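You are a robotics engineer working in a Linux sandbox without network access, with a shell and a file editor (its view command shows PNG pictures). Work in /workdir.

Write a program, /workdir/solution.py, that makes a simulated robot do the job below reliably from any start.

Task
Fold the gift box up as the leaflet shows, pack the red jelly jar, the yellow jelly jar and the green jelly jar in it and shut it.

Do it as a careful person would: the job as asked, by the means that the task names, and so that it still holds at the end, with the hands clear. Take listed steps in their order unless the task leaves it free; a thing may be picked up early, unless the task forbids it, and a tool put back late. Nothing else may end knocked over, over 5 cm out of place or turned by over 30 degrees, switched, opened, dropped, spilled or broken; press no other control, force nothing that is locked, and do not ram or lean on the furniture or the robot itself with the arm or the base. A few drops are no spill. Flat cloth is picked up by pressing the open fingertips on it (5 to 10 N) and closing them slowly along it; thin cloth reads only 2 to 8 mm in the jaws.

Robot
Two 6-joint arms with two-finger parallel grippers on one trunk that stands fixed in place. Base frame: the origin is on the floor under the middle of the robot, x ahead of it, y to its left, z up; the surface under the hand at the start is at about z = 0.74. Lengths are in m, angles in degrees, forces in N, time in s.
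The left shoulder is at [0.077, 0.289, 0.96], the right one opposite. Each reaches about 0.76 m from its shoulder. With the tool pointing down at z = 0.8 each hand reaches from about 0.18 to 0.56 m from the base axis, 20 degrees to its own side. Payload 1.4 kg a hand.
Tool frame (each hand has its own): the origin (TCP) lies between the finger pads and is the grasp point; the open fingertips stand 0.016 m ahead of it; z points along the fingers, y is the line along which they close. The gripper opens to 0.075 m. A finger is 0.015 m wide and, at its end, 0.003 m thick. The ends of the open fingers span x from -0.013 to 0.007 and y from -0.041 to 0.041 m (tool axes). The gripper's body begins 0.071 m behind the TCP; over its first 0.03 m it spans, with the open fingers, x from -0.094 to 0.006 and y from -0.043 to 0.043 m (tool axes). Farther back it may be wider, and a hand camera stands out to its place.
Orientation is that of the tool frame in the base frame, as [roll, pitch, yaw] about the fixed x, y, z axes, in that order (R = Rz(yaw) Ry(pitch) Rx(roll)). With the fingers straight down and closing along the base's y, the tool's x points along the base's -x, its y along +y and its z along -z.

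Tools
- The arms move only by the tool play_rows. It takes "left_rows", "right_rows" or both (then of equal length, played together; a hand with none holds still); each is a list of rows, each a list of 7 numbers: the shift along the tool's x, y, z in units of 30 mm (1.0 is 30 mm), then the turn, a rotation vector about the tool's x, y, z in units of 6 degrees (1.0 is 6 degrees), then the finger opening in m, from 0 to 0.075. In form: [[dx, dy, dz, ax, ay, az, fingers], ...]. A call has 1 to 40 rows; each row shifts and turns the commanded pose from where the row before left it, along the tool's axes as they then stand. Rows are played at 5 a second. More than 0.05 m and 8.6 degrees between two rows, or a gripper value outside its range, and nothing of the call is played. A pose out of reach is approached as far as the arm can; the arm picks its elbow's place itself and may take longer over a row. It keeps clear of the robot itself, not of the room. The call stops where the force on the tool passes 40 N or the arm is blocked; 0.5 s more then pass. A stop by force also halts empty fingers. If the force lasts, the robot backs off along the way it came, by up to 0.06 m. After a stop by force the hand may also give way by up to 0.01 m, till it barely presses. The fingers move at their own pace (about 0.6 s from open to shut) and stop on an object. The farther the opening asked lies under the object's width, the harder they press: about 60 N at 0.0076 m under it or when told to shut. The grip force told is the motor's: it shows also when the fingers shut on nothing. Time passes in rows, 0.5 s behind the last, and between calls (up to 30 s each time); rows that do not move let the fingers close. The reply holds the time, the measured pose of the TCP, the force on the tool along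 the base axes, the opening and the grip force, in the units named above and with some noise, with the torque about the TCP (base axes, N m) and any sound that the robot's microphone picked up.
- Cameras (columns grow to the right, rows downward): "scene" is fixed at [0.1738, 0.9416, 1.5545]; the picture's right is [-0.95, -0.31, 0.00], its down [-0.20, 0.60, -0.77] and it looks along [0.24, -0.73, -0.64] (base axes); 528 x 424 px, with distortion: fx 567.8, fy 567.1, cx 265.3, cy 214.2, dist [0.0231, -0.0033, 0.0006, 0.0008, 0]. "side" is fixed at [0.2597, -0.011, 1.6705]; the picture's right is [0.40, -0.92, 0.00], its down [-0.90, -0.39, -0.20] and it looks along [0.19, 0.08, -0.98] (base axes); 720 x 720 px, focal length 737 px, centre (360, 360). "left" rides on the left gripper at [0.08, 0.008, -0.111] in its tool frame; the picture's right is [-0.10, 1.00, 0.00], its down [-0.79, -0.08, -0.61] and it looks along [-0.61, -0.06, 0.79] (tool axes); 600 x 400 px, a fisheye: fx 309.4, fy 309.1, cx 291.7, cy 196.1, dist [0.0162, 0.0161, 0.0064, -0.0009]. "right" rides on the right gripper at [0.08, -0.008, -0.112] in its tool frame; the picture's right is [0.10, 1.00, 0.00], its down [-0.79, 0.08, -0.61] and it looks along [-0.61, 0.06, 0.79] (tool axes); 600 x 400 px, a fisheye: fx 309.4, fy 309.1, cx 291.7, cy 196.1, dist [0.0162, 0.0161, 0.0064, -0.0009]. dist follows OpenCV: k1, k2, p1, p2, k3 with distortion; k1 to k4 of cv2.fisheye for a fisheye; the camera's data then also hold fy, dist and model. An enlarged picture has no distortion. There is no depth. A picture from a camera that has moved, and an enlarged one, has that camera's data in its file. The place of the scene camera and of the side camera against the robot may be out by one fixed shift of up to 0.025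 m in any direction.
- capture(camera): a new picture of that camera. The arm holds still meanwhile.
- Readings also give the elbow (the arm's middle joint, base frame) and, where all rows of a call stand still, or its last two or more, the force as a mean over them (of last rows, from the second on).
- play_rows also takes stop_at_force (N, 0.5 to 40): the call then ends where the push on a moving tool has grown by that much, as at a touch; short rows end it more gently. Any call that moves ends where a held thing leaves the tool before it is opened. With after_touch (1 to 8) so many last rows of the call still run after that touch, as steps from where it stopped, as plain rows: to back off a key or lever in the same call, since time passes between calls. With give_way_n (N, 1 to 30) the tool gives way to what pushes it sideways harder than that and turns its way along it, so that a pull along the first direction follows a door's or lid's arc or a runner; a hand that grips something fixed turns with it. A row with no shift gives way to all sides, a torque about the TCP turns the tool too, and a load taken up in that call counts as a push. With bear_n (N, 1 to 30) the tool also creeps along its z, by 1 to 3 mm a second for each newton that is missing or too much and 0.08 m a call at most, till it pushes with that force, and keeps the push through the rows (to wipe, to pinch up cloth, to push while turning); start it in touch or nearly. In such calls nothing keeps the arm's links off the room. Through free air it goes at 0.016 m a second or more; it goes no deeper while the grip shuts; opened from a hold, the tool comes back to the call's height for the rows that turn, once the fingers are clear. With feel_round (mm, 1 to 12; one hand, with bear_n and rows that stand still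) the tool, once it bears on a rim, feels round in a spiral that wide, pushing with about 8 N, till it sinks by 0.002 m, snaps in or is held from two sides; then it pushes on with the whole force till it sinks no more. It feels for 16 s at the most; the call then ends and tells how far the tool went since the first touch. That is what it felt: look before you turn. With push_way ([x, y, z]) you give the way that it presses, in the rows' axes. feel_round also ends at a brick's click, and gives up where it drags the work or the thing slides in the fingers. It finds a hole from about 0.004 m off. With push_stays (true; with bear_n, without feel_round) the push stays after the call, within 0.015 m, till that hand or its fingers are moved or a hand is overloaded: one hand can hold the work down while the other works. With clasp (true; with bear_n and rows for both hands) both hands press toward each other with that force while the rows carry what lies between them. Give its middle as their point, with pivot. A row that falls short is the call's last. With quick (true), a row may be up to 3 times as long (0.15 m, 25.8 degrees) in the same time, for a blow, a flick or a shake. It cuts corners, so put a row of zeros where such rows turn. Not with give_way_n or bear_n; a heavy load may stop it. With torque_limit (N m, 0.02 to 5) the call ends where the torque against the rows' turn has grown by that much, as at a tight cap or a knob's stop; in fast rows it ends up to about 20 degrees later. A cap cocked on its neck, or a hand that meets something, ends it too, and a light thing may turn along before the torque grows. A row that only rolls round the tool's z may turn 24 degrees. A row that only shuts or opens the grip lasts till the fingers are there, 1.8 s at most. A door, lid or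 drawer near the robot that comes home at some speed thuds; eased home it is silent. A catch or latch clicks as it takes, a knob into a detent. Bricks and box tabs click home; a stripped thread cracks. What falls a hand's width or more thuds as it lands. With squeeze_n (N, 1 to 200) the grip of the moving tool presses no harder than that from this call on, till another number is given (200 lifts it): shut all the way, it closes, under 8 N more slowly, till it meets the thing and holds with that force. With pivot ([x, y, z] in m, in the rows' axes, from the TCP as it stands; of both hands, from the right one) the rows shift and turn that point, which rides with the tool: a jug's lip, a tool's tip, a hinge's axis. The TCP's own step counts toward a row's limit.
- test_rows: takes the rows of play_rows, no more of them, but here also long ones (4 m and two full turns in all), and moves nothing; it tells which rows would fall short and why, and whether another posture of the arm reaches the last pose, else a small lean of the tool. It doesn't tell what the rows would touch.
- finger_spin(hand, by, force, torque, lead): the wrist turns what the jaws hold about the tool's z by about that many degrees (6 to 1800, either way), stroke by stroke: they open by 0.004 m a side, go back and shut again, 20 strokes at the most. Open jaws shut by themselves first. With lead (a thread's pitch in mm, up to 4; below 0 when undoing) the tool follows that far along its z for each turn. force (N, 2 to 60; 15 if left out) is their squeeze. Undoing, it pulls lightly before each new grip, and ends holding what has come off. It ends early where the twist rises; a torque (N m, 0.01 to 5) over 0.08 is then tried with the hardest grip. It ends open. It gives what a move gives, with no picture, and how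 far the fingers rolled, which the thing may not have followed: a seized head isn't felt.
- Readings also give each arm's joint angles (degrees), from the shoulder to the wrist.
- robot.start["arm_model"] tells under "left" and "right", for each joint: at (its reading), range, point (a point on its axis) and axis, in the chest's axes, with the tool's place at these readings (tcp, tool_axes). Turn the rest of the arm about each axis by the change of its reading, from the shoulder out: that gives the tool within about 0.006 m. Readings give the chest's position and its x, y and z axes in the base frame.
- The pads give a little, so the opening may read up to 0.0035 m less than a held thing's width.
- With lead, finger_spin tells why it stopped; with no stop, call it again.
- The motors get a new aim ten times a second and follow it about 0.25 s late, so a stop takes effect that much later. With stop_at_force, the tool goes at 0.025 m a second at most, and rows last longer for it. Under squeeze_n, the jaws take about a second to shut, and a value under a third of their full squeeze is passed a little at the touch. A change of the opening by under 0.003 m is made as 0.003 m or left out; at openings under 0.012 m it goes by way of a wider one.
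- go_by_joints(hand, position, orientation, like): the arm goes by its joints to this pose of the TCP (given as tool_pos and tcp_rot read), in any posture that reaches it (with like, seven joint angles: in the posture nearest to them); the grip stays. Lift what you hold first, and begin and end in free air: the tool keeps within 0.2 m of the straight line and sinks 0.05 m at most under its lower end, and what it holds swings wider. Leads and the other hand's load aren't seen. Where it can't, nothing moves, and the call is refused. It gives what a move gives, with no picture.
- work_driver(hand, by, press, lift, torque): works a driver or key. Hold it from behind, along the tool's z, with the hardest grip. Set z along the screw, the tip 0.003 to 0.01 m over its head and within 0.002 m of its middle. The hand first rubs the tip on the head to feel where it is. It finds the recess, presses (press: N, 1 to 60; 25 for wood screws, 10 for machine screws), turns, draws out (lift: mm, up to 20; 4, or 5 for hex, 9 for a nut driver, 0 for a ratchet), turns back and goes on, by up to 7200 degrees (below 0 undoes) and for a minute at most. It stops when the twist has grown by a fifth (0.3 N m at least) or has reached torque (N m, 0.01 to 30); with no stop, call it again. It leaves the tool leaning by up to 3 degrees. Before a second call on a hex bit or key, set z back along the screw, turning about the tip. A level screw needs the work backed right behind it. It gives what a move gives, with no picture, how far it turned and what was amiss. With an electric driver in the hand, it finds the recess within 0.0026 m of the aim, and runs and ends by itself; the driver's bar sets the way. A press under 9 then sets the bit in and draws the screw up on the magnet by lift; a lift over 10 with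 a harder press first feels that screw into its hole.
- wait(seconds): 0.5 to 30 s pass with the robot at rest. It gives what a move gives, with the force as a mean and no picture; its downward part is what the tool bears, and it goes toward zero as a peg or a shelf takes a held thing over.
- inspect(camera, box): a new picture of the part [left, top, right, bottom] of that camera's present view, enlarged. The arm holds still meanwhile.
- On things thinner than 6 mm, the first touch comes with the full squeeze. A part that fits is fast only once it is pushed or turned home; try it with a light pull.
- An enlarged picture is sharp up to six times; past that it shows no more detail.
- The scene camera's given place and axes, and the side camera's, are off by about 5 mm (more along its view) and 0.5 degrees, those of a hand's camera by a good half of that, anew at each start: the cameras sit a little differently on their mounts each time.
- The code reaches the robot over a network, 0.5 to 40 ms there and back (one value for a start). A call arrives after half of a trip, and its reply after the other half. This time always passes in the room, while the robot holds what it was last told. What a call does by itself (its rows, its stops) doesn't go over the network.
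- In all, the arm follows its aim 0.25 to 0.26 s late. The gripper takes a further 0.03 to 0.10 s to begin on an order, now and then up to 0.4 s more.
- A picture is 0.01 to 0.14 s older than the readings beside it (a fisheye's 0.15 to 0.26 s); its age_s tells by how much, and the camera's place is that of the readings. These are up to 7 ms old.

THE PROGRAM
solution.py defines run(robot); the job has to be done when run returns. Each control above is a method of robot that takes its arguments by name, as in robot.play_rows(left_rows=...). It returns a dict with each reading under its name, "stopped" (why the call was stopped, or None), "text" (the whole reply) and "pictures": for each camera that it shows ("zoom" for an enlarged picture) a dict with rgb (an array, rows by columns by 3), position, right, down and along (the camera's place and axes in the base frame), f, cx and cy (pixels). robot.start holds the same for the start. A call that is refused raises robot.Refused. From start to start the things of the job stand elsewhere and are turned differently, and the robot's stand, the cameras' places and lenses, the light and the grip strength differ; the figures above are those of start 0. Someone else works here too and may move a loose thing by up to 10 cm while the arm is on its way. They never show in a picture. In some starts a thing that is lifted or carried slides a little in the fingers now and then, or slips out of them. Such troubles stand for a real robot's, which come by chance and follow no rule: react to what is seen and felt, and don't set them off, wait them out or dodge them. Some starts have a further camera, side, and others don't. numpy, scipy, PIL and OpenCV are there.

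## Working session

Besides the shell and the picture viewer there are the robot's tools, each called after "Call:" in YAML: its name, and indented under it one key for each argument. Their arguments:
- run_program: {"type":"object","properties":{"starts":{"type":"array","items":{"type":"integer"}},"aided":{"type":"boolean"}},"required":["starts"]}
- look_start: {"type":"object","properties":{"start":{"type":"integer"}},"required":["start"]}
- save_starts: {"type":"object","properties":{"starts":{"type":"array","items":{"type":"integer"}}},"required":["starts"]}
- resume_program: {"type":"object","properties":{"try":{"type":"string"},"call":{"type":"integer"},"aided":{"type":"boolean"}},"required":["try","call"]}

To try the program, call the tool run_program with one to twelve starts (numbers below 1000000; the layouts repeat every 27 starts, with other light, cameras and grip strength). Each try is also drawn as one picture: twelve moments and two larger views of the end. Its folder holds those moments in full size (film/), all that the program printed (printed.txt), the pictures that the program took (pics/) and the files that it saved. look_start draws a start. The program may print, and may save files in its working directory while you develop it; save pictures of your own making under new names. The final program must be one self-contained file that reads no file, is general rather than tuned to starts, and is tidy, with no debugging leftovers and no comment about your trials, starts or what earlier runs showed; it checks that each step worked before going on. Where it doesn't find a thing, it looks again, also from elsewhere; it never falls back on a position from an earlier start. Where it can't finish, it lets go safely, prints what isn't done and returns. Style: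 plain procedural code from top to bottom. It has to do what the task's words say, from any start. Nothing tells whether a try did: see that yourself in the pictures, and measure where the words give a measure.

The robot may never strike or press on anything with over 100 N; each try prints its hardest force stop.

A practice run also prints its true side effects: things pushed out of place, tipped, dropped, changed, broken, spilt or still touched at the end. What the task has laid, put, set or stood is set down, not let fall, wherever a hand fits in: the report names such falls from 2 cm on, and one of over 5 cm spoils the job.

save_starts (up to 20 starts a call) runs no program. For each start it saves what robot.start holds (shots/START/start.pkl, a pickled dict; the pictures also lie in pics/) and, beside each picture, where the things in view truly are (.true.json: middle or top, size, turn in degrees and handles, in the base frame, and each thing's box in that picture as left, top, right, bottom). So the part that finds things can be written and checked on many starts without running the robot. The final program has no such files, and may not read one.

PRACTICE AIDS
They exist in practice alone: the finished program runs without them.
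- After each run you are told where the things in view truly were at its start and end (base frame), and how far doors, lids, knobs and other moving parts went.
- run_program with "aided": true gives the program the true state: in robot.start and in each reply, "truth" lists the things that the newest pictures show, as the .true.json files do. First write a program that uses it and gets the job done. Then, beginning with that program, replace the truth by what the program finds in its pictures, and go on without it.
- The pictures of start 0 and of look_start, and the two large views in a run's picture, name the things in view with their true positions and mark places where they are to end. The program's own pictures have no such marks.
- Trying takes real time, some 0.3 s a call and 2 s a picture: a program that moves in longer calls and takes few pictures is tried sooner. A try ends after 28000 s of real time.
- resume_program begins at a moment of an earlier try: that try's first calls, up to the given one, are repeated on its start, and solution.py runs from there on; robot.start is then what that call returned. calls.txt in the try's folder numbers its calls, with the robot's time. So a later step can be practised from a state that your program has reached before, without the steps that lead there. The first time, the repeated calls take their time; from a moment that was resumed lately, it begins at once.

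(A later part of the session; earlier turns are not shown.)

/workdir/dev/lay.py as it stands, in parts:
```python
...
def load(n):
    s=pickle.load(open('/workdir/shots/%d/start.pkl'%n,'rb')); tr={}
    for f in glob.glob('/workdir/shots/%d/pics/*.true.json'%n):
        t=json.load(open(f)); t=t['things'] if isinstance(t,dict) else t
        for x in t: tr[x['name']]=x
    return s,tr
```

Call:
run_program:
  starts: [1,6,7,10]
  aided: true

```text
start 1: the program ran to its end; ended at 794 s after 425 calls; force stops 0; side effects: none; picture: runs/100_start1/film.png
truly, at the start (base frame, m): gift box middle [0.377, 0.115, 0.741], turned -95.0 degrees; red jelly jar middle [0.525, -0.103, 0.761], turned 81.0 degrees; gift box inside top [0.381, 0.115, 0.742], turned -95.0 degrees; yellow jelly jar middle [0.586, -0.174, 0.761], turned -56.0 degrees; green jelly jar middle [0.445, -0.146, 0.761], turned 115.0 degrees; gift box front wall middle [0.298, 0.122, 0.741], turned to -0.0 degrees (shut 90.0, open 0.0); gift box right inner wall middle [0.363, -0.066, 0.741], turned to -0.0 degrees (shut 90.0, open 0.0); gift box left front ear middle [0.308, 0.232, 0.741], turned to -0.0 degrees (shut 90.0, open 0.0); gift box right wall top middle [0.365, -0.035, 0.741], turned to -0.0 degrees (shut 90.0, open 0.0); gift box left outer wall middle [0.387, 0.235, 0.741], turned to -0.0 degrees (shut 90.0, open 0.0); gift box left wall top middle [0.389, 0.266, 0.741], turned to -0.0 degrees (shut 90.0, open 0.0); gift box right outer wall middle [0.368, -0.004, 0.741], turned to -0.0 degrees (shut 90.0, open 0.0); gift box right front ear middle [0.29, 0.011, 0.741], turned to -0.0 degrees (shut 90.0, open 0.0); gift box back wall middle [0.457,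 0.109, 0.741], turned to -0.0 degrees (shut 90.0, open 0.0); gift box left inner wall middle [0.391, 0.297, 0.741], turned to -0.0 degrees (shut 90.0, open 0.0); gift box left back ear middle [0.464, 0.22, 0.741], turned to 0.0 degrees (shut 90.0, open 0.0)
truly, at the end (base frame, m): gift box middle [0.424, 0.044, 0.741], turned -88.0 degrees; red jelly jar middle [0.595, -0.115, 0.761], turned 48.0 degrees; gift box inside top [0.428, 0.044, 0.742], turned -88.0 degrees; yellow jelly jar middle [0.586, -0.174, 0.761], turned -56.0 degrees; green jelly jar middle [0.518, -0.182, 0.761], turned 107.0 degrees; gift box left lid wing middle [0.473, 0.149, 0.85], turned to 1.2 degrees (shut 90.0, open 0.0); gift box left wall top middle [0.422, 0.132, 0.799], turned to 93.8 degrees (shut 90.0, open 0.0); gift box left front ear middle [0.393, 0.131, 0.768], turned to 89.4 degrees (shut 90.0, open 0.0); gift box left outer wall middle [0.422, 0.135, 0.77], turned to 89.5 degrees (shut 90.0, open 0.0); gift box left inner wall middle [0.422, 0.13, 0.77], turned to 85.5 degrees (shut 90.0, open 0.0); gift box left back ear middle [0.451, 0.133, 0.769], turned to 89.4 degrees (shut 90.0, open 0.0); gift box tuck flap middle [0.473, 0.045, 0.924], turned to 9.8 degrees (shut 90.0, open 0.0); gift box right lid wing middle [0.479, -0.059, 0.85], turned to 1.2 degrees (shut 90.0, open 0.0); gift box right wall top middle [0.427, -0.045, 0.799], turned to 94.9 degrees (shut 90.0, open 0.0); gift box front wall middle [0.373, 0.042, 0.77], turned to 89.8 degrees (shut 90.0, open 0.0); gift box right front ear middle [0.398, -0.046, 0.768], turned to 89.4 degrees (shut 90.0, open 0.0)
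truly, parts that move: gift box front wall turns from 90 (shut) to 0 (open) degrees: -0 at the start, -0 to 143.2 on the way, 89.8 at the end; gift box right inner wall turns from 90 (shut) to 0 (open) degrees: -0 at the start, -0.1 to 105.5 on the way, 84.3 at the end; gift box left front ear turns from 90 (shut) to 0 (open) degrees: -0 at the start, -10.7 to 166.5 on the way, 89.4 at the end; gift box right wall top turns from 90 (shut) to 0 (open) degrees: -0 at the start, -0 to 100.6 on the way, 94.9 at the end; gift box left outer wall turns from 90 (shut) to 0 (open) degrees: -0 at the start, -0.1 to 90.3 on the way, 89.5 at the end; gift box left wall top turns from 90 (shut) to 0 (open) degrees: -0 at the start, -0.1 to 100.4 on the way, 93.8 at the end; gift box right outer wall turns from 90 (shut) to 0 (open) degrees: -0 at the start, -2.1 to 89.9 on the way, 89.6 at the end; gift box right front ear turns from 90 (shut) to 0 (open) degrees: -0 at the start, -10.7 to 158 on the way, 89.4 at the end
3 l [-146.  -58.  235.] lag[-1. -3.  1.] F[ 2. -0.  1.] o74.6 r [143. -59. 235.] lag[1. 1. 1.] F[1. 1. 1.] o74.8
      425 park:350 l [-359. -148.  239.] lag[ 0. -5.  4.] F[-0. -0.  1.] o0.0 r [ 443. -158.  234.] lag[ 3. -2. -1.] F[ 1. -1.  0.] o0.0
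#28 roll_side frE+=89 outer+=90 top+=95 | c [425.  43.] -88.5 | inner+=88 | err [ 0.7 -1.1] 0.0 tuck+3 frE+-9 top+-8 top--5 sh 0.96 
      @425 t794

start 6: the program ran to its end; ended at 808 s after 439 calls; force stops 0; side effects: none; picture: runs/100_start6/film.png
truly, at the start (base frame, m): gift box middle [0.412, 0.061, 0.741], turned -83.0 degrees; red jelly jar middle [0.427, -0.188, 0.761], turned 118.0 degrees; gift box inside top [0.416, 0.061, 0.742], turned -83.0 degrees; yellow jelly jar middle [0.366, -0.116, 0.761], turned 71.0 degrees; green jelly jar middle [0.601, -0.216, 0.761], turned -92.0 degrees; gift box front wall middle [0.333, 0.05, 0.741], turned to -0.0 degrees (shut 90.0, open 0.0); gift box left front ear middle [0.32, 0.16, 0.741], turned to -0.0 degrees (shut 90.0, open 0.0); gift box right inner wall middle [0.436, -0.12, 0.741], turned to -0.0 degrees (shut 90.0, open 0.0); gift box left outer wall middle [0.397, 0.179, 0.741], turned to 0.0 degrees (shut 90.0, open 0.0); gift box right wall top middle [0.432, -0.09, 0.741], turned to -0.0 degrees (shut 90.0, open 0.0); gift box left wall top middle [0.393, 0.211, 0.741], turned to -0.0 degrees (shut 90.0, open 0.0); gift box right front ear middle [0.349, -0.059, 0.741], turned to -0.0 degrees (shut 90.0, open 0.0); gift box right outer wall middle [0.428, -0.058, 0.741], turned to 0.0 degrees (shut 90.0, open 0.0); gift box left inner wall middle [0.389, 0.241, 0.741], turned to -0.0 degrees (shut 90.0, open 0.0); gift box back wall middle [0.492, 0.071, 0.741], turned to 0.0 degrees (shut 90.0, open 0.0); gift box left back ear middle [0.476, 0.18, 0.741], turned to -0.0 degrees (shut 90.0, open 0.0)
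truly, at the end (base frame, m): gift box middle [0.421, 0.038, 0.741], turned -89.0 degrees; red jelly jar middle [0.512, -0.184, 0.761], turned 116.0 degrees; gift box inside top [0.425, 0.038, 0.742], turned -89.0 degrees; yellow jelly jar middle [0.587, -0.117, 0.761], turned 44.0 degrees; green jelly jar middle [0.58, -0.181, 0.761], turned -91.0 degrees; gift box left lid wing middle [0.472, 0.143, 0.85], turned to 1.3 degrees (shut 90.0, open 0.0); gift box left wall top middle [0.42, 0.127, 0.799], turned to 92.4 degrees (shut 90.0, open 0.0); gift box left front ear middle [0.391, 0.126, 0.768], turned to 89.4 degrees (shut 90.0, open 0.0); gift box left outer wall middle [0.42, 0.129, 0.77], turned to 89.5 degrees (shut 90.0, open 0.0); gift box left inner wall middle [0.42, 0.124, 0.771], turned to 86.9 degrees (shut 90.0, open 0.0); cross bar middle [0.458, 0.639, 0.748], turned 0.0 degrees; gift box left back ear middle [0.449, 0.127, 0.769], turned to 89.4 degrees (shut 90.0, open 0.0); gift box right lid wing middle [0.474, -0.065, 0.85], turned to 3.4 degrees (shut 90.0, open 0.0); gift box tuck flap middle [0.469, 0.039, 0.924], turned to 14.1 degrees (shut 90.0, open 0.0); gift box right wall top middle [0.422, -0.051, 0.799], turned to 91.8 degrees (shut 90.0, open 0.0); gift box front wall middle [0.37, 0.038, 0.77], turned to 89.7 degrees (shut 90.0, open 0.0)
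truly, parts that move: gift box front wall turns from 90 (shut) to 0 (open) degrees: -0 at the start, -0 to 146.6 on the way, 89.7 at the end; gift box left front ear turns from 90 (shut) to 0 (open) degrees: -0 at the start, -20.3 to 167.2 on the way, 89.4 at the end; gift box right inner wall turns from 90 (shut) to 0 (open) degrees: -0 at the start, -0 to 105.8 on the way, 87.5 at the end; gift box left outer wall turns from 90 (shut) to 0 (open) degrees: 0 at the start, -0.2 to 90 on the way, 89.5 at the end; gift box right wall top turns from 90 (shut) to 0 (open) degrees: -0 at the start, -0 to 100.8 on the way, 91.8 at the end; gift box left wall top turns from 90 (shut) to 0 (open) degrees: -0 at the start, -0 to 98.5 on the way, 92.4 at the end; gift box right front ear turns from 90 (shut) to 0 (open) degrees: -0 at the start, -20.3 to 165.1 on the way, 89.4 at the end; gift box right outer wall turns from 90 (shut) to 0 (open) degrees: 0 at the start, -2.1 to 90.2 on the way, 89.5 at the end
 l [-145.  -57.  235.] lag[-2.  1.  1.] F[ 1. -0.  0.] o74.6 r [144. -55. 233.] lag[ 0.  3. -1.] F[1. 1. 1.] o75.0
      439 park:350 l [-361. -154.  238.] lag[ 0. -4.  3.] F[1. 0. 0.] o0.0 r [ 442. -150.  234.] lag[ 3. -0. -1.] F[ 0. -1.  0.] o0.0
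#28 roll_side bk=89 frE+=89 outer+=90 top+=92 inner+=88 | c [424.  39.] -89.3 |  | err [0.5 0.7] -0.0 frE+-10 wing+-3 top+-4 sh 0.99 
      @439 t808

start 7: the program ran to its end; ended at 970 s after 479 calls; force stops 4, the hardest at 43 N; side effects: none; picture: runs/100_start7/film.png
truly, at the start (base frame, m): gift box middle [0.503, 0.073, 0.741], turned 0.0 degrees; red jelly jar middle [0.437, -0.158, 0.761], turned -177.0 degrees; gift box inside top [0.503, 0.077, 0.742], turned 0.0 degrees; yellow jelly jar middle [0.372, -0.193, 0.761], turned -75.0 degrees; green jelly jar middle [0.565, -0.156, 0.761], turned 11.0 degrees; gift box left inner wall middle [0.321, 0.073, 0.741], turned to -0.0 degrees (shut 90.0, open 0.0); gift box left wall top middle [0.352, 0.073, 0.741], turned to -0.0 degrees (shut 90.0, open 0.0); gift box left outer wall middle [0.383, 0.073, 0.741], turned to 0.0 degrees (shut 90.0, open 0.0); gift box left back ear middle [0.393, 0.151, 0.741], turned to -0.0 degrees (shut 90.0, open 0.0); gift box left front ear middle [0.392, -0.005, 0.741], turned to -0.0 degrees (shut 90.0, open 0.0); gift box left lid wing middle [0.4, 0.233, 0.741], turned to -0.0 degrees (shut 90.0, open 0.0); gift box front wall middle [0.503, -0.007, 0.741], turned to -0.0 degrees (shut 90.0, open 0.0); gift box back wall middle [0.503, 0.153, 0.741], turned to 0.0 degrees (shut 90.0, open 0.0); gift box lid middle [0.504, 0.232, 0.741], turned to -0.0 degrees (shut 90.0, open 0.0); gift box tuck flap middle [0.504, 0.307, 0.741], turned to 0.0 degrees (shut 90.0, open 0.0); gift box right front ear middle [0.614, -0.006, 0.741], turned to -0.0 degrees (shut 90.0, open 0.0)
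truly, at the end (base frame, m): gift box middle [0.486, 0.063, 0.741], turned -89.0 degrees; red jelly jar middle [0.521, -0.184, 0.761], turned 170.0 degrees; gift box inside top [0.49, 0.063, 0.742], turned -89.0 degrees; yellow jelly jar middle [0.593, -0.119, 0.761], turned -91.0 degrees; green jelly jar middle [0.583, -0.19, 0.761], turned 7.0 degrees; gift box left wall top middle [0.483, 0.19, 0.788], turned to 45.9 degrees (shut 90.0, open 0.0); gift box left inner wall middle [0.483, 0.164, 0.803], turned to 58.6 degrees (shut 90.0, open 0.0); gift box left front ear middle [0.453, 0.151, 0.769], turned to 87.2 degrees (shut 90.0, open 0.0); gift box left outer wall middle [0.483, 0.172, 0.764], turned to 50.8 degrees (shut 90.0, open 0.0); gift box left lid wing middle [0.566, 0.169, 0.845], turned to 1.1 degrees (shut 90.0, open 0.0); cross bar middle [0.408, 0.689, 0.748], turned 0.0 degrees; gift box left back ear middle [0.522, 0.154, 0.774], turned to 85.6 degrees (shut 90.0, open 0.0); gift box right inner wall middle [0.489, -0.076, 0.8], turned to -4.9 degrees (shut 90.0, open 0.0); gift box front wall middle [0.433, 0.061, 0.77], turned to 87.0 degrees (shut 90.0, open 0.0); gift box right wall top middle [0.489, -0.079, 0.77], turned to 73.3 degrees (shut 90.0, open 0.0)
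truly, parts that move: gift box left inner wall turns from 90 (shut) to 0 (open) degrees: -0 at the start, -0 to 104.6 on the way, 58.6 at the end; gift box left wall top turns from 90 (shut) to 0 (open) degrees: -0 at the start, -0 to 96.4 on the way, 45.9 at the end; gift box left outer wall turns from 90 (shut) to 0 (open) degrees: 0 at the start, -0.1 to 90 on the way, 50.8 at the end; gift box left back ear turns from 90 (shut) to 0 (open) degrees: -0 at the start, -9.3 to 172 on the way, 85.6 at the end; gift box left front ear turns from 90 (shut) to 0 (open) degrees: -0 at the start, -18.3 to 167.2 on the way, 87.2 at the end; gift box left lid wing turns from 90 (shut) to 0 (open) degrees: -0 at the start, -0 to 4.4 on the way, 1.1 at the end; gift box front wall turns from 90 (shut) to 0 (open) degrees: -0 at the start, -0 to 145.9 on the way, 87 at the end; gift box back wall turns from 90 (shut) to 0 (open) degrees: 0 at the start, -0.1 to 145.2 on the way, 71.4 at the end
3 frE-=87 outer-=51 top-=46 inner-=59 | c [484.  67.] -88.4 | bkE+=78 | err [ 0.6 -0.9] 0.2 wing+-83 outer+-18 top++31 outer-+40 top-+44 inner-+31 sh 0.75 20s
      @478 t951
NOT DONE: the right side wall is not locked ['run', 'close_sides', 'until']
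fr=86 bk=71 lid=4 tuck=18 frE+=88 bkE+=78 wing+=83 outer+=27 top+=73 inner+=-5 frE-=87 bkE-=89 wing-=1 outer-=51 top-=46 inner-=59
cpu 106 real 771

start 10: the program ran to its end; ended at 926 s after 494 calls; force stops 0; side effects: none; picture: runs/100_start10/film.png
truly, at the start (base frame, m): gift box middle [0.501, 0.097, 0.741], turned -130.0 degrees; red jelly jar middle [0.408, -0.158, 0.761], turned -5.0 degrees; gift box inside top [0.504, 0.094, 0.742], turned -130.0 degrees; yellow jelly jar middle [0.517, -0.159, 0.761], turned -148.0 degrees; green jelly jar middle [0.659, -0.159, 0.761], turned -140.0 degrees; gift box right front ear middle [0.369, 0.062, 0.741], turned to -0.0 degrees (shut 90.0, open 0.0); gift box front wall middle [0.44, 0.148, 0.741], turned to -0.0 degrees (shut 90.0, open 0.0); gift box right outer wall middle [0.423, 0.005, 0.741], turned to 0.0 degrees (shut 90.0, open 0.0); gift box right wall top middle [0.403, -0.019, 0.741], turned to -0.0 degrees (shut 90.0, open 0.0); gift box right inner wall middle [0.383, -0.043, 0.741], turned to -0.0 degrees (shut 90.0, open 0.0); gift box left front ear middle [0.512, 0.232, 0.741], turned to -0.0 degrees (shut 90.0, open 0.0); gift box right back ear middle [0.489, -0.039, 0.741], turned to -0.0 degrees (shut 90.0, open 0.0); gift box back wall middle [0.562, 0.045, 0.741], turned to 0.0 degrees (shut 90.0, open 0.0); gift box left outer wall middle [0.578, 0.188, 0.741], turned to 0.0 degrees (shut 90.0, open 0.0); gift box left wall top middle [0.598, 0.212, 0.741], turned to -0.0 degrees (shut 90.0, open 0.0); gift box left inner wall middle [0.618, 0.236, 0.741], turned to -0.0 degrees (shut 90.0, open 0.0)
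truly, at the end (base frame, m): gift box middle [0.42, 0.047, 0.741], turned -88.0 degrees; red jelly jar middle [0.594, -0.114, 0.761], turned -23.0 degrees; gift box inside top [0.424, 0.047, 0.742], turned -88.0 degrees; yellow jelly jar middle [0.515, -0.183, 0.761], turned -151.0 degrees; green jelly jar middle [0.578, -0.179, 0.761], turned -170.0 degrees; gift box left inner wall middle [0.416, 0.186, 0.79], turned to 42.6 degrees (shut 90.0, open 0.0); gift box left wall top middle [0.416, 0.194, 0.761], turned to 49.2 degrees (shut 90.0, open 0.0); gift box left lid wing middle [0.483, 0.153, 0.849], turned to 1.2 degrees (shut 90.0, open 0.0); gift box left front ear middle [0.388, 0.135, 0.769], turned to 88.4 degrees (shut 90.0, open 0.0); gift box left outer wall middle [0.417, 0.166, 0.75], turned to 17.7 degrees (shut 90.0, open 0.0); gift box left back ear middle [0.45, 0.138, 0.771], turned to 86.1 degrees (shut 90.0, open 0.0); gift box right inner wall middle [0.426, -0.134, 0.742], turned to 0.4 degrees (shut 90.0, open 0.0); gift box right wall top middle [0.425, -0.104, 0.741], turned to 0.6 degrees (shut 90.0, open 0.0); gift box tuck flap middle [0.491, 0.05, 0.923], turned to 10.8 degrees (shut 90.0, open 0.0); gift box right lid wing middle [0.488, -0.055, 0.849], turned to 5.0 degrees (shut 90.0, open 0.0); gift box front wall middle [0.369, 0.046, 0.77], turned to 89.1 degrees (shut 90.0, open 0.0)
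truly, parts that move: gift box right front ear turns from 90 (shut) to 0 (open) degrees: -0 at the start, -27.7 to 163.8 on the way, 82.8 at the end; gift box front wall turns from 90 (shut) to 0 (open) degrees: -0 at the start, -0 to 149.1 on the way, 89.1 at the end; gift box right outer wall turns from 90 (shut) to 0 (open) degrees: 0 at the start, -1.8 to 3.2 on the way, 0.2 at the end; gift box right wall top turns from 90 (shut) to 0 (open) degrees: -0 at the start, -0 to 1.7 on the way, 0.6 at the end; gift box right inner wall turns from 90 (shut) to 0 (open) degrees: -0 at the start, -0.1 to 0.7 on the way, 0.4 at the end; gift box left front ear turns from 90 (shut) to 0 (open) degrees: -0 at the start, -27.7 to 168 on the way, 88.4 at the end; gift box right back ear turns from 90 (shut) to 0 (open) degrees: -0 at the start, -11.6 to 162.9 on the way, 84.7 at the end; gift box back wall turns from 90 (shut) to 0 (open) degrees: 0 at the start, -0.1 to 146.2 on the way, 81.6 at the end
.   0.6] -0.3 wing+-5 top--42 inner-+44 sh 0.96 3s
      @466 t869
#30 roll_side  | c [421.  45.] -88.4 |  | err [0.1 0.9] -0.2 wing+-5 top--46 inner-+47 sh 0.97 3s
      @493 t924
NOT DONE: the left side wall is not locked ['run', 'close_sides', 'until']
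fr=89 bk=83 lid=1 tuck=11 frE+=83 bkE+=85 wing+=5 outer+=0 top+=1 inner+=0 frE-=88 bkE-=86 wing-=1 outer-=18 top-=49 inner-=43
cpu 43 real 692
```

```bash
cd /workdir && for s in 7 10; do echo "== $s"; grep -n -E "fold_ears|straighten|roll_side|place_box|take_stock|Trying|^ *@|^   !" runs/100_start$s/printed.txt | grep -v -E "^[0-9]+: +[0-9]+ " | sed -n '/place_box/,$p' | cut -c1-200 | head -34; done
```

```text
== 7
27:#20 place_box bk=82 | c [425.  41.] -90.7 |  | err [-0.4 -0.9] 0.2  sh 0.99 
28:      @270 t484
29:#21 fold_ears bk=72 frE+=88 bkE+=78 wing+=23 | c [425.  44.] -90.5 |  | err [ 0.4 -1.1] 0.2 bkE++3 wing+-23 sh 0.92 3s
30:      @292 t530
31:#22 fold_ears bk=64 frE-=87 bkE-=90 | c [425.  44.] -90.4 |  | err [ 0.2 -0.2] 0.2 bkE++3 wing+-23 sh 0.92 2s
32:      @314 t578
33:#23 straighten_back bk=86 | c [424.  44.] -90.0 |  | err [-0.3 -1.3] 0.1 bkE++4 wing+-23 sh 0.91 
34:      @329 t611
35:   ! 344 close_sides:1754/roll_side:1952/roll_side:1351/clinch:1363 ['heard: click']
36:   ! 345 close_sides:1754/roll_side:1952/roll_side:1351/clinch:1366 ['the left forearm leant on something, up to 4 N']
37:#24 roll_side fr=90 frE-=89 outer-=90 top-=92 inner-=87 | c [426.  41.] -90.3 |  | err [ 0.1 -0.7] 0.2 bkE++4 wing+-23 sh 0.91 2s
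38:      @355 t663
54:   ! 371 close_sides:1754/roll_side:1952/roll_side:1351/clinch:1363 ['stopped in row 2 (right hand): the force on the tool passed its limit at 42 N (the readings are from after the stop); the comma
55:Trying again, as a move was cut short (stopped in row 2 (right hand): the force on the tool passed its limit at 42 N (the readings are from after the stop); the commanded pose is now the measured o
56:#25 take_stock fr=88 wing+=82 outer+=58 top+=53 inner+=59 top-=88 inner-=92 | c [438.  54.] -85.1 | bkE+=97 | err [-1.3 -1.9] 0.0 wing+-82 outer+-62 top+-54 inner+-57 sh 0.80 27s
57:      @386 t722
72:   ! 401 close_sides:1754/roll_side:1952/roll_side:1351/clinch:1363 ['stopped in row 6 (right hand): the force on the tool passed its limit at 42 N (the readings are from after the stop); the comma
73:Trying again, as a move was cut short (stopped in row 6 (right hand): the force on the tool passed its limit at 42 N (the readings are from after the stop); the commanded pose is now the measured o
74:#26 take_stock frE+=83 wing+=70 outer+=32 top+=92 inner+=4 | c [444.  52.] -88.0 | bkE+=92 | err [-1.2 -1.3] 0.1 wing+-70 outer+-29 top++15 inner+-4 sh 0.80 21s
75:      @416 t797
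91:   ! 432 close_sides:1754/roll_side:1952/roll_side:1351/clinch:1363 ['stopped in row 2 (right hand): the force on the tool passed its limit at 43 N (the readings are from after the stop); the comma
92:Trying again, as a move was cut short (stopped in row 2 (right hand): the force on the tool passed its limit at 43 N (the readings are from after the stop); the commanded pose is now the measured o
93:#27 take_stock fr=83 frE+=87 wing+=79 outer+=26 top+=74 inner+=-4 top-=78 inner-=101 | c [466.  64.] -85.4 | bkE+=79 | err [-0.5 -0.6] 0.2 wing+-79 outer+-20 top++35 top-+12 inner--12 sh 0.81 21s
94:      @447 t874
110:   ! 463 close_sides:1754/roll_side:1952/roll_side:1351/clinch:1363 ['stopped in row 4 (right hand): the force on the tool passed its limit at 42 N (the readings are from after the stop); the comm
111:Trying again, as a move was cut short (stopped in row 4 (right hand): the force on the tool passed its limit at 42 N (the readings are from after the stop); the commanded pose is now the measured 
112:#28 take_stock fr=86 bk=71 lid=4 wing+=83 frE-=87 outer-=51 top-=46 inner-=59 | c [484.  67.] -88.4 | bkE+=78 | err [ 0.6 -0.9] 0.2 wing+-83 outer+-18 top++31 outer-+40 top-+44 inner-+31 sh 0.75 2
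113:      @478 t951
== 10
30:#22 place_box bk=83 | c [422.  39.] -90.2 |  | err [0.8 0.2] -0.3  sh 0.96 
31:      @309 t543
32:#23 fold_ears bk=86 tuck=11 frE+=86 bkE+=8 wing+=3 | c [419.  42.] -89.6 |  | err [-1.  0.] -0.1  sh 0.95 
33:      @331 t589
34:#24 fold_ears bk=73 frE+=83 bkE+=85 wing+=5 | c [415.  43.] -88.0 |  | err [-1.1  0.2] -0.1 wing+-5 sh 0.98 2s
35:      @348 t625
36:#25 fold_ears bk=68 frE-=88 bkE-=86 | c [415.  43.] -87.9 |  | err [-0.2  1.2] -0.2 wing+-5 sh 0.99 3s
37:      @370 t672
38:#26 straighten_back bk=87 | c [417.  43.] -88.2 |  | err [-0.3  1.2] -0.1 wing+-5 sh 0.93 
39:      @385 t704
40:#27 roll_side outer-=51 top-=53 inner-=45 | c [419.  43.] -88.1 |  | err [-0.7  1.7] -0.2 wing+-5 top--42 inner-+44 sh 0.95 5s
41:      @412 t758
42:#28 roll_side bk=85 outer-=24 | c [420.  46.] -88.4 |  | err [-0.7  1. ] -0.2 wing+-5 top--44 inner-+45 sh 0.95 3s
43:      @439 t812
44:#29 roll_side bk=83 outer-=18 top-=50 inner-=43 | c [420.  46.] -88.2 |  | err [-0.   0.6] -0.3 wing+-5 top--42 inner-+44 sh 0.96 3s
45:      @466 t869
46:#30 roll_side  | c [421.  45.] -88.4 |  | err [0.1 0.9] -0.2 wing+-5 top--46 inner-+47 sh 0.97 3s
47:      @493 t924
```

```bash
cd /workdir && for s in 1 7; do echo "== $s"; grep -E "^ +[0-9]+ " runs/100_start$s/printed.txt | head -20 | cut -c1-170; done
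```

```text
== 1
      400 hold_front:1236 l [-57. -48. 245.] lag[1. 2. 5.] F[ 0.  1. -1.] o40.0
      401 hover:328 l [-59. -50. 120.] lag[-1.  1.  2.] F[-1. -0. -0.] o40.0
      402 hover:329 l [-58. -50.  74.] lag[-0.  0.  1.] F[-0.  0.  2.] o40.0
      403 hold_front:1238 l [-57. -50.  39.] lag[1. 0. 0.] F[0. 0. 0.] o40.0
      404 hold_front:1239 l [-57. -50.  39.] lag[1. 0. 0.] F[ 1. -0.  2.] o1.5
      405 roll_side:1345 l [-63. -50.  42.] lag[-2. -0. -1.] F[ 0. -0. -2.] o1.5
      406 hover:328 r [224. -17.  64.] lag[-1.  2. -1.] F[ 1. -1.  0.] o0.0
      407 hover:329 r [224. -16.   8.] lag[-1.  3. -2.] F[-1.  0.  0.] o0.0
      408 roll_side:1347 r [200. -17.   4.] lag[ 2.  2. -3.] F[ 1. -1.  0.] o0.0
      409 roll_side:1348 r [198. -23.  13.] lag[ 2.  4. -1.] F[ 1. -1. -0.] o0.0 l [-59. -49.  40.] lag[1. 3. 4.] F[-1.  3.  3.] o1.5
      410 roll_side:1349 r [ 94. -14. 104.] lag[0. 4. 6.] F[-1. -0.  1.] o0.0
      411 roll_side:1350 r [ 86. -21.  21.] lag[-12.   5.   3.] F[-1.  3.  3.] o19.6
      412 clinch:1360 r [ 91. -21.  22.] lag[-6.  5.  4.] F[-1.  2.  2.] o5.7
      413 clinch:1361 r [ 92. -21.  22.] lag[-6.  5.  4.] F[-0.  3.  4.] o6.2
      414 clinch:1363 r [ 90. -22.  14.] lag[-10.  21.  15.] F[ 1.  0. 18.] o6.4
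      415 clinch:1366 r [ 92. -20.  17.] lag[3. 2. 3.] F[1. 1. 0.] o6.4
      416 clinch:1367 r [ 91. -17.  18.] lag[2. 5. 4.] F[0. 0. 0.] o30.4
      417 withdraw:300 r [ 93. -51.  90.] lag[ 3. -1.  1.] F[ 1.  0. -0.] o30.4
      418 roll_side:1352 r [174. -43. 150.] lag[ 4. -3.  0.] F[ 1.  1. -1.] o30.4
      419 release_front:1248 l [-60. -50.  38.] lag[1. 2. 2.] F[-1. -0.  0.] o34.5
== 7
      356 hold_front:1236 l [-56. -47. 247.] lag[2. 4. 7.] F[-0.  1. -0.] o40.0
      357 hover:328 l [-56. -47. 123.] lag[2. 3. 4.] F[ 1. -1.  1.] o40.0
      358 hover:329 l [-57. -49.  77.] lag[1. 1. 3.] F[-1. -1.  0.] o40.0
      359 hold_front:1238 l [-56. -49.  40.] lag[2. 1. 1.] F[-0.  0.  1.] o40.0
      360 hold_front:1239 l [-56. -50.  39.] lag[ 2. -0.  0.] F[-0.  0. -0.] o1.6
      361 roll_side:1345 l [-62. -48.  42.] lag[-2.  2. -1.] F[ 1. -0. -0.] o1.6
      362 hover:328 r [227. -16.  64.] lag[ 1.  3. -1.] F[0. 0. 1.] o0.0
      363 hover:329 r [225. -16.   9.] lag[-0.  3. -1.] F[-1. -0.  0.] o0.0
      364 roll_side:1347 r [200. -20.   5.] lag[ 2. -1. -2.] F[ 2. -1. -1.] o0.0
      365 roll_side:1348 r [200. -25.  13.] lag[ 3.  2. -0.] F[ 0. -1. -2.] o0.0 l [-58. -50.  40.] lag[2. 1. 4.] F[-1.  3.  2.] o1.6
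      366 roll_side:1349 r [ 96. -16. 100.] lag[3. 2. 1.] F[-2. -3. -0.] o0.0
      367 roll_side:1350 r [86. -8. 31.] lag[-11.  19.  13.] F[-7.  4. 17.] o17.0
      368 clinch:1360 r [86. -6. 32.] lag[-12.  21.  14.] F[-7.  1. 15.] o10.2
      369 clinch:1361 r [86. -6. 32.] lag[-12.  21.  14.] F[-7.  2. 17.] o10.2
      370 clinch:1363 r [ 87. -10.  25.] lag[-12.  34.  25.] F[-13.  -3.  34.] o10.2
      387 hold_front:1236 l [-55. -47. 240.] lag[3. 4. 0.] F[-0. -0.  0.] o40.0
      388 hover:328 l [-57. -49. 116.] lag[ 1.  2. -3.] F[ 0. -1.  1.] o40.0
      389 hover:329 l [-57. -50.  70.] lag[ 1.  1. -4.] F[-1. -0.  0.] o40.0
      390 hold_front:1238 l [-57. -50.  40.] lag[1. 1. 1.] F[-0.  0.  0.] o40.0
      391 hold_front:1239 l [-56. -50.  38.] lag[ 2.  1. -0.] F[0. 1. 3.] o1.6
```

```bash
cd /workdir && cat dev/clear.py dev/c3.py src/c_blank.py; sed -n 1,32p src_bak3/m_sides.py; python3 -c "
import pickle,numpy as np
s=pickle.load(open('shots/1/start.pkl','rb'))
for h in ('left','right'): print(h,s['arm_model'][h]['range'],s['arm_model'][h]['at'])"
```

```text
exec(open('/workdir/dev/mock.py').read())
def boxpts(x0,x1,y0,y1,z0,z1,d=6):
    g=[np.linspace(a,b,max(2,int(abs(b-a)/d)+1)) for a,b in ((x0,x1),(y0,y1),(z0,z1))]
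    P=np.stack(np.meshgrid(*g),-1).reshape(-1,3); return P[sum((P[:,i]==g[i][0])|(P[:,i]==g[i][-1]) for i in range(3))>=1]
def hand_cloud(gap=0):
    F=np.array(FINGER)[::-1]; f=[]
    for z in np.arange(-66,17,4.0):
        b,w=np.interp(z,F[:,0],F[:,1]),np.interp(z,F[:,0],F[:,2])
        for s in (1,-1):
            for x in np.linspace(b,6,max(3,int((6-b)/5))): f+=[(x,s*gap*500,z),(x,s*(gap*500+np.interp(x,[b,6],[3,w])),z)]
            f+=[(6,s*(gap*500+w/2),z)]
    return dict(finger=np.array(f),plate=boxpts(-97,7,-46,46,-90,-66),cam=boxpts(74,98,-12,12,-131,-107),body=boxpts(-32,32,-32,32,-200,-90,10))
CLOUD=hand_cloud()
def dist_panel(name,P,angles=None):
    R,t=panel_frames({**S.angle,**(angles or {})})[name]; L=(P-t)@R; f=FENCES[list(PANELS).index(name)]
    out=np.maximum((L[:,:2]@f[:,:2].T-f[:,2]).max(1),0); d=np.hypot(out,L[:,2]); return d
def cloud_box(p,R,part): return ((p+CLOUD[part]@R.T/1000)-[*S.centre,TABLE])@box_axes()*1000
def setup(place=FOLDING_PLACE,**a):
    S.centre=place.copy(); S.yaw=-90; S.angle=dict.fromkeys(PANELS,0.0); S.angle.update(front=88,back=84,tuck=15); S.angle.update(a)
exec(open('/workdir/dev/clear.py').read())
arms(np.random.default_rng(0))
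for a in S.arm.values(): a.offset*=0; a.shift*=0
def ev(flap,others,x,y,ax,behind=14,top=163,tag=''):
    rows=[]
    for a,off,dx,dz in [(0,-behind,40,10),(0,-behind,20,5),(0,-behind,0,0)]+[(a,-1,0,0) for a in (0,30,60,90,120,top)]:
        FR=panel_frames({**S.angle,flap:a}); room=[]
        for hand in HANDS:
            R=ax(hand,a); e=END[hand]; fl=flap[:-1]+MARK[hand]; RR,t=panel_frames({**S.angle,fl:a})[fl]
            place=on_box(*(RR@[e*x,y,off]+t+[e*dx,0,dz])); p=place-R@(corner(R,box_axes()@RR[:,2]) if off>-5 else TIP)
            q=solve(S.arm[hand],p,R,TCP); room.append(-1 if q is None else np.degrees(min((q-S.arm[hand].range[:,0]).min(),(S.arm[hand].range[:,1]-q).min(),q[2]-LEAST_BEND)))
        pl=cloud_box(p,R,'plate'); fi=cloud_box(p,R,'finger'); cam=cloud_box(p,R,'cam')
        def dp(n,P):
            Q,t=FR[n]; L=(P-t)@Q; f=FENCES[list(PANELS).index(n)]; return np.maximum((L[:,:2]@f[:,:2].T-f[:,2]).max(1),-19),L[:,2]
        both=np.vstack([pl,fi,cam]); o,h=dp(flap,fi); ear=np.maximum(o,-h)[CLOUD['finger'][:,2]<0].min()
        cj=min(np.hypot(np.maximum(np.hypot(*(cam[:,:2]-in_box(j)[:2]).T)-20,0),np.maximum(cam[:,2]-42,0)).min() for j in STORE)
        rows.append([ear]+[np.hypot(np.maximum(o,0),h).min() for o,h in (dp(n,both) for n in others)]+[cj,min(room)])
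    rows=np.int32(np.round(rows)).T; print(tag,x,y,'|',' '.join('%s %s'%(n,','.join(map(str,r))) for n,r in zip(['self']+list(others),rows) if r.min()<16 or n=='self'),'camjar',rows[-2].min(),'room',rows[-1].min() if rows[-1].min()>9 else rows[-1])
def bl(s0,s1,a0=20,a1=160): return lambda h,a: blend(stance(h,*s0),stance(h,*s1),(a-a0)/(a1-a0))
if __name__=='__main__':
    setup(back=85); O=('wing+','lid','back','front','front ear+')
    ev('back ear+',O,123.5,66,bl((25,50,-30),(20,40,-45)),18,tag='now')
    for s0 in ((5,50,-45),(5,52,-35),(10,52,-30),(0,52,-50),(10,54,-20)):
        ev('back ear+',O,123,83,bl(s0,(35,42,-20),30),tag=str(s0))
    ev('back ear+',O,123,83,bl((5,52,-40),(25,42,-40),30),tag='e2')
    ev('back ear+',O,123,83,bl((5,52,-40),(35,45,-25),0,120),tag='e3')
    setup(back=80,**{'back ear+':86}); ev('front ear+',('wing+','lid','back ear+','front','back'),120.5,-83,bl((0,38,0),(0,38,0)),18,tag='front')
    setup(PACKING_PLACE,back=90,lid=-21,**{k+m:90 for k in('outer','top','inner','back ear','front ear') for m in '+-'})
    ev('wing+',('lid','tuck','top+','back'),117.6,158,bl((20,50,-10),(25,55,-15)),18,168,tag='wing')

# ---------------------------------------------------------------- the blank
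# In mm, from the middle of the base: x along the long walls, y toward the lid, z up from the table.
CARD = 1.6
EAR = [(88.5, 53), (131.4, 53), (135.4, 56.6), (135.4, 91), (110.5, 105.5), (88.5, 107)]
WING = [(82.6, 110.8), (91, 111.8), (99.3, 115.2), (107.6, 120.8), (115.7, 128.4), (124, 139.7),
        (132.4, 152), (132.4, 185.3), (82.6, 203)]
TUCK = [(79.3, 208.7), (79.3, 239), (77.3, 248.5), (73, 254), (66.7, 258.3), (58, 260.2)]


def make_panels():
    """For each panel: its parent, a point and the axis of its crease, and its outline."""
    panels = {
        "base": (None, None, None, [(-90.8, -51), (90.8, -51), (90.8, 51), (-90.8, 51)]),
        "front": ("base", (0, -51), (-1, 0), [(-88.8, -108.3), (88.8, -108.3), (88.8, -51), (-88.8, -51)]),
        "back": ("base", (0, 51), (1, 0), [(-88.8, 51), (88.8, 51), (88.8, 109.1), (-88.8, 109.1)]),
        "lid": ("back", (0, 109.1), (1, 0), [(-83, 109.1), (83, 109.1), (83, 208.7), (-83, 208.7)]),
        "tuck": ("lid", (0, 208.7), (1, 0), TUCK + [(-x, y) for x, y in TUCK[::-1]]),
    }
    for s, end in ((1, "+"), (-1, "-")):
        for name, parent, crease, outline in (
                ("front ear", "front", 88.5, [(x, -y) for x, y in EAR]),
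                ("back ear", "back", 88.5, EAR),
                ("wing", "lid", 82.6, WING),
                ("outer", "base", 90.8, [(90.8, -51.8), (148.8, -51.8), (148.8, 51.8), (90.8, 51.8)]),
                ("top", "outer" + end, 148.8, [(148.8, -48.6), (153.7, -48.4), (153.7, 48.4), (148.8, 48.6)]),
                ("inner", "top" + end, 153.7, [(153.7, -48.4), (210.3, -45.5), (210.3, 45.5), (153.7, 48.4)])):
            panels[name + end] = (parent, (s * crease, 0), (0, -s), [(s * x, y) for x, y in outline])
    return panels


PANELS = make_panels()


def panel_frames(angles):
    """For each panel (R, t): where a point (x, y, height over the card's middle) of the flat blank goes."""
    frames = {"base": (np.eye(3), np.array([0, 0, CARD / 2]))}
    for name, (parent, point, axis, _) in PANELS.items():
        if parent:
            R, t = frames[parent]
            p = np.array([*point, 0.0])
            turned = R @ turn([*axis, 0], angles.get(name, 0))
            frames[name] = turned, t + (R - turned) @ p
    return frames


def box_axes():
    return turn(UP, S.yaw)


def on_box(x, y, z=0.0):
    """A point of the box (mm) in the robot's frame (m)."""
    return np.array([*S.centre, TABLE]) + box_axes() @ [x, y, z] / 1000


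def in_box(place):
    return box_axes().T @ (place - [*S.centre, TABLE]) * 1000


def on_panel(name, point, angles=None):
    """A point of a panel in the robot's frame, and the panel's axes, with some crease angles replaced."""
    R, t = panel_frames({**S.angle, **(angles or {})})[name]
    return on_box(*(R @ point + t)), box_axes() @ R


# ---------------------------------------------------------------- the ears and the side walls
def fold_flap(hand, flap, x, y, axes_at, top, newtons, hold):
    """Push an upright flap round at the point (x, y), far past square, and let it spring back."""
    out = END[hand] * box_axes()[:, 0]

    def at(angle, push=0.0):
        return pushing(hand, axes_at(angle), flap, END[hand] * x, y, {flap: angle}, push)

    place, R = on_panel(flap, [END[hand] * x, y, -18], {flap: min(S.angle[flap], 0)})[0], axes_at(0)
    play({hand: [via(hand, place + 0.08 * out + 0.06 * UP, R), via(hand, place + 0.04 * out + 0.01 * UP, R)]}, hold=SETTLE)
    learn_sag(hand)
    play({hand: [aim(hand, place, R)]}, step=0.02)
    play({hand: [at(a, newtons) for a in (*range(0, top - 5, 15), top)]}, step=0.011, hold=hold)
    play({hand: [at(a) for a in range(top - 15, 50, -20)]}, step=0.015)
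    withdraw(hand, 0.1, 0.03 * out)


def fold_ears(hand):
    """With the other hand holding the box, fold in those ears at this hand's end that still stand out."""
    front, back = "front ear" + MARK[hand], "back ear" + MARK[hand]
    hold_front(OTHER[hand])
    if S.angle[back] < EAR_IN:
        fold_flap(hand, back, 123.5, 66, lambda a: blend(stance(hand, 25, 50, -30), stance(hand, 20, 40, -45),
                                                        (a - 20) / 140), 163, 1.2, 3)
    if S.angle[front] < EAR_IN:
        fold_flap(hand, front, 120.5, -83, lambda a: stance(hand, 0, 38, 0), 163, 1.2, 3)
    release_front(OTHER[hand])
    look(shift=0.015, folds={front: (86, -20, 115), back: (86, -20, 115), "back": (74, 55, 100), **nearby("front")})


def ears_in(hand):
left [[-148.0, 173.0], [-88.0, 118.0], [0.0, 0.0], [2.0, 175.0], [-88.0, 88.0], [2.0, 178.0], [-118.0, 118.0]] [27.79, 9.99, 0.0, 93.62, 76.12, 90.22, 27.51]
right [[-148.0, 173.0], [-88.0, 118.0], [0.0, 0.0], [2.0, 175.0], [-88.0, 88.0], [2.0, 178.0], [-118.0, 118.0]] [18.62, 17.1, 0.0, 91.35, 71.48, 89.69, 18.32]
```

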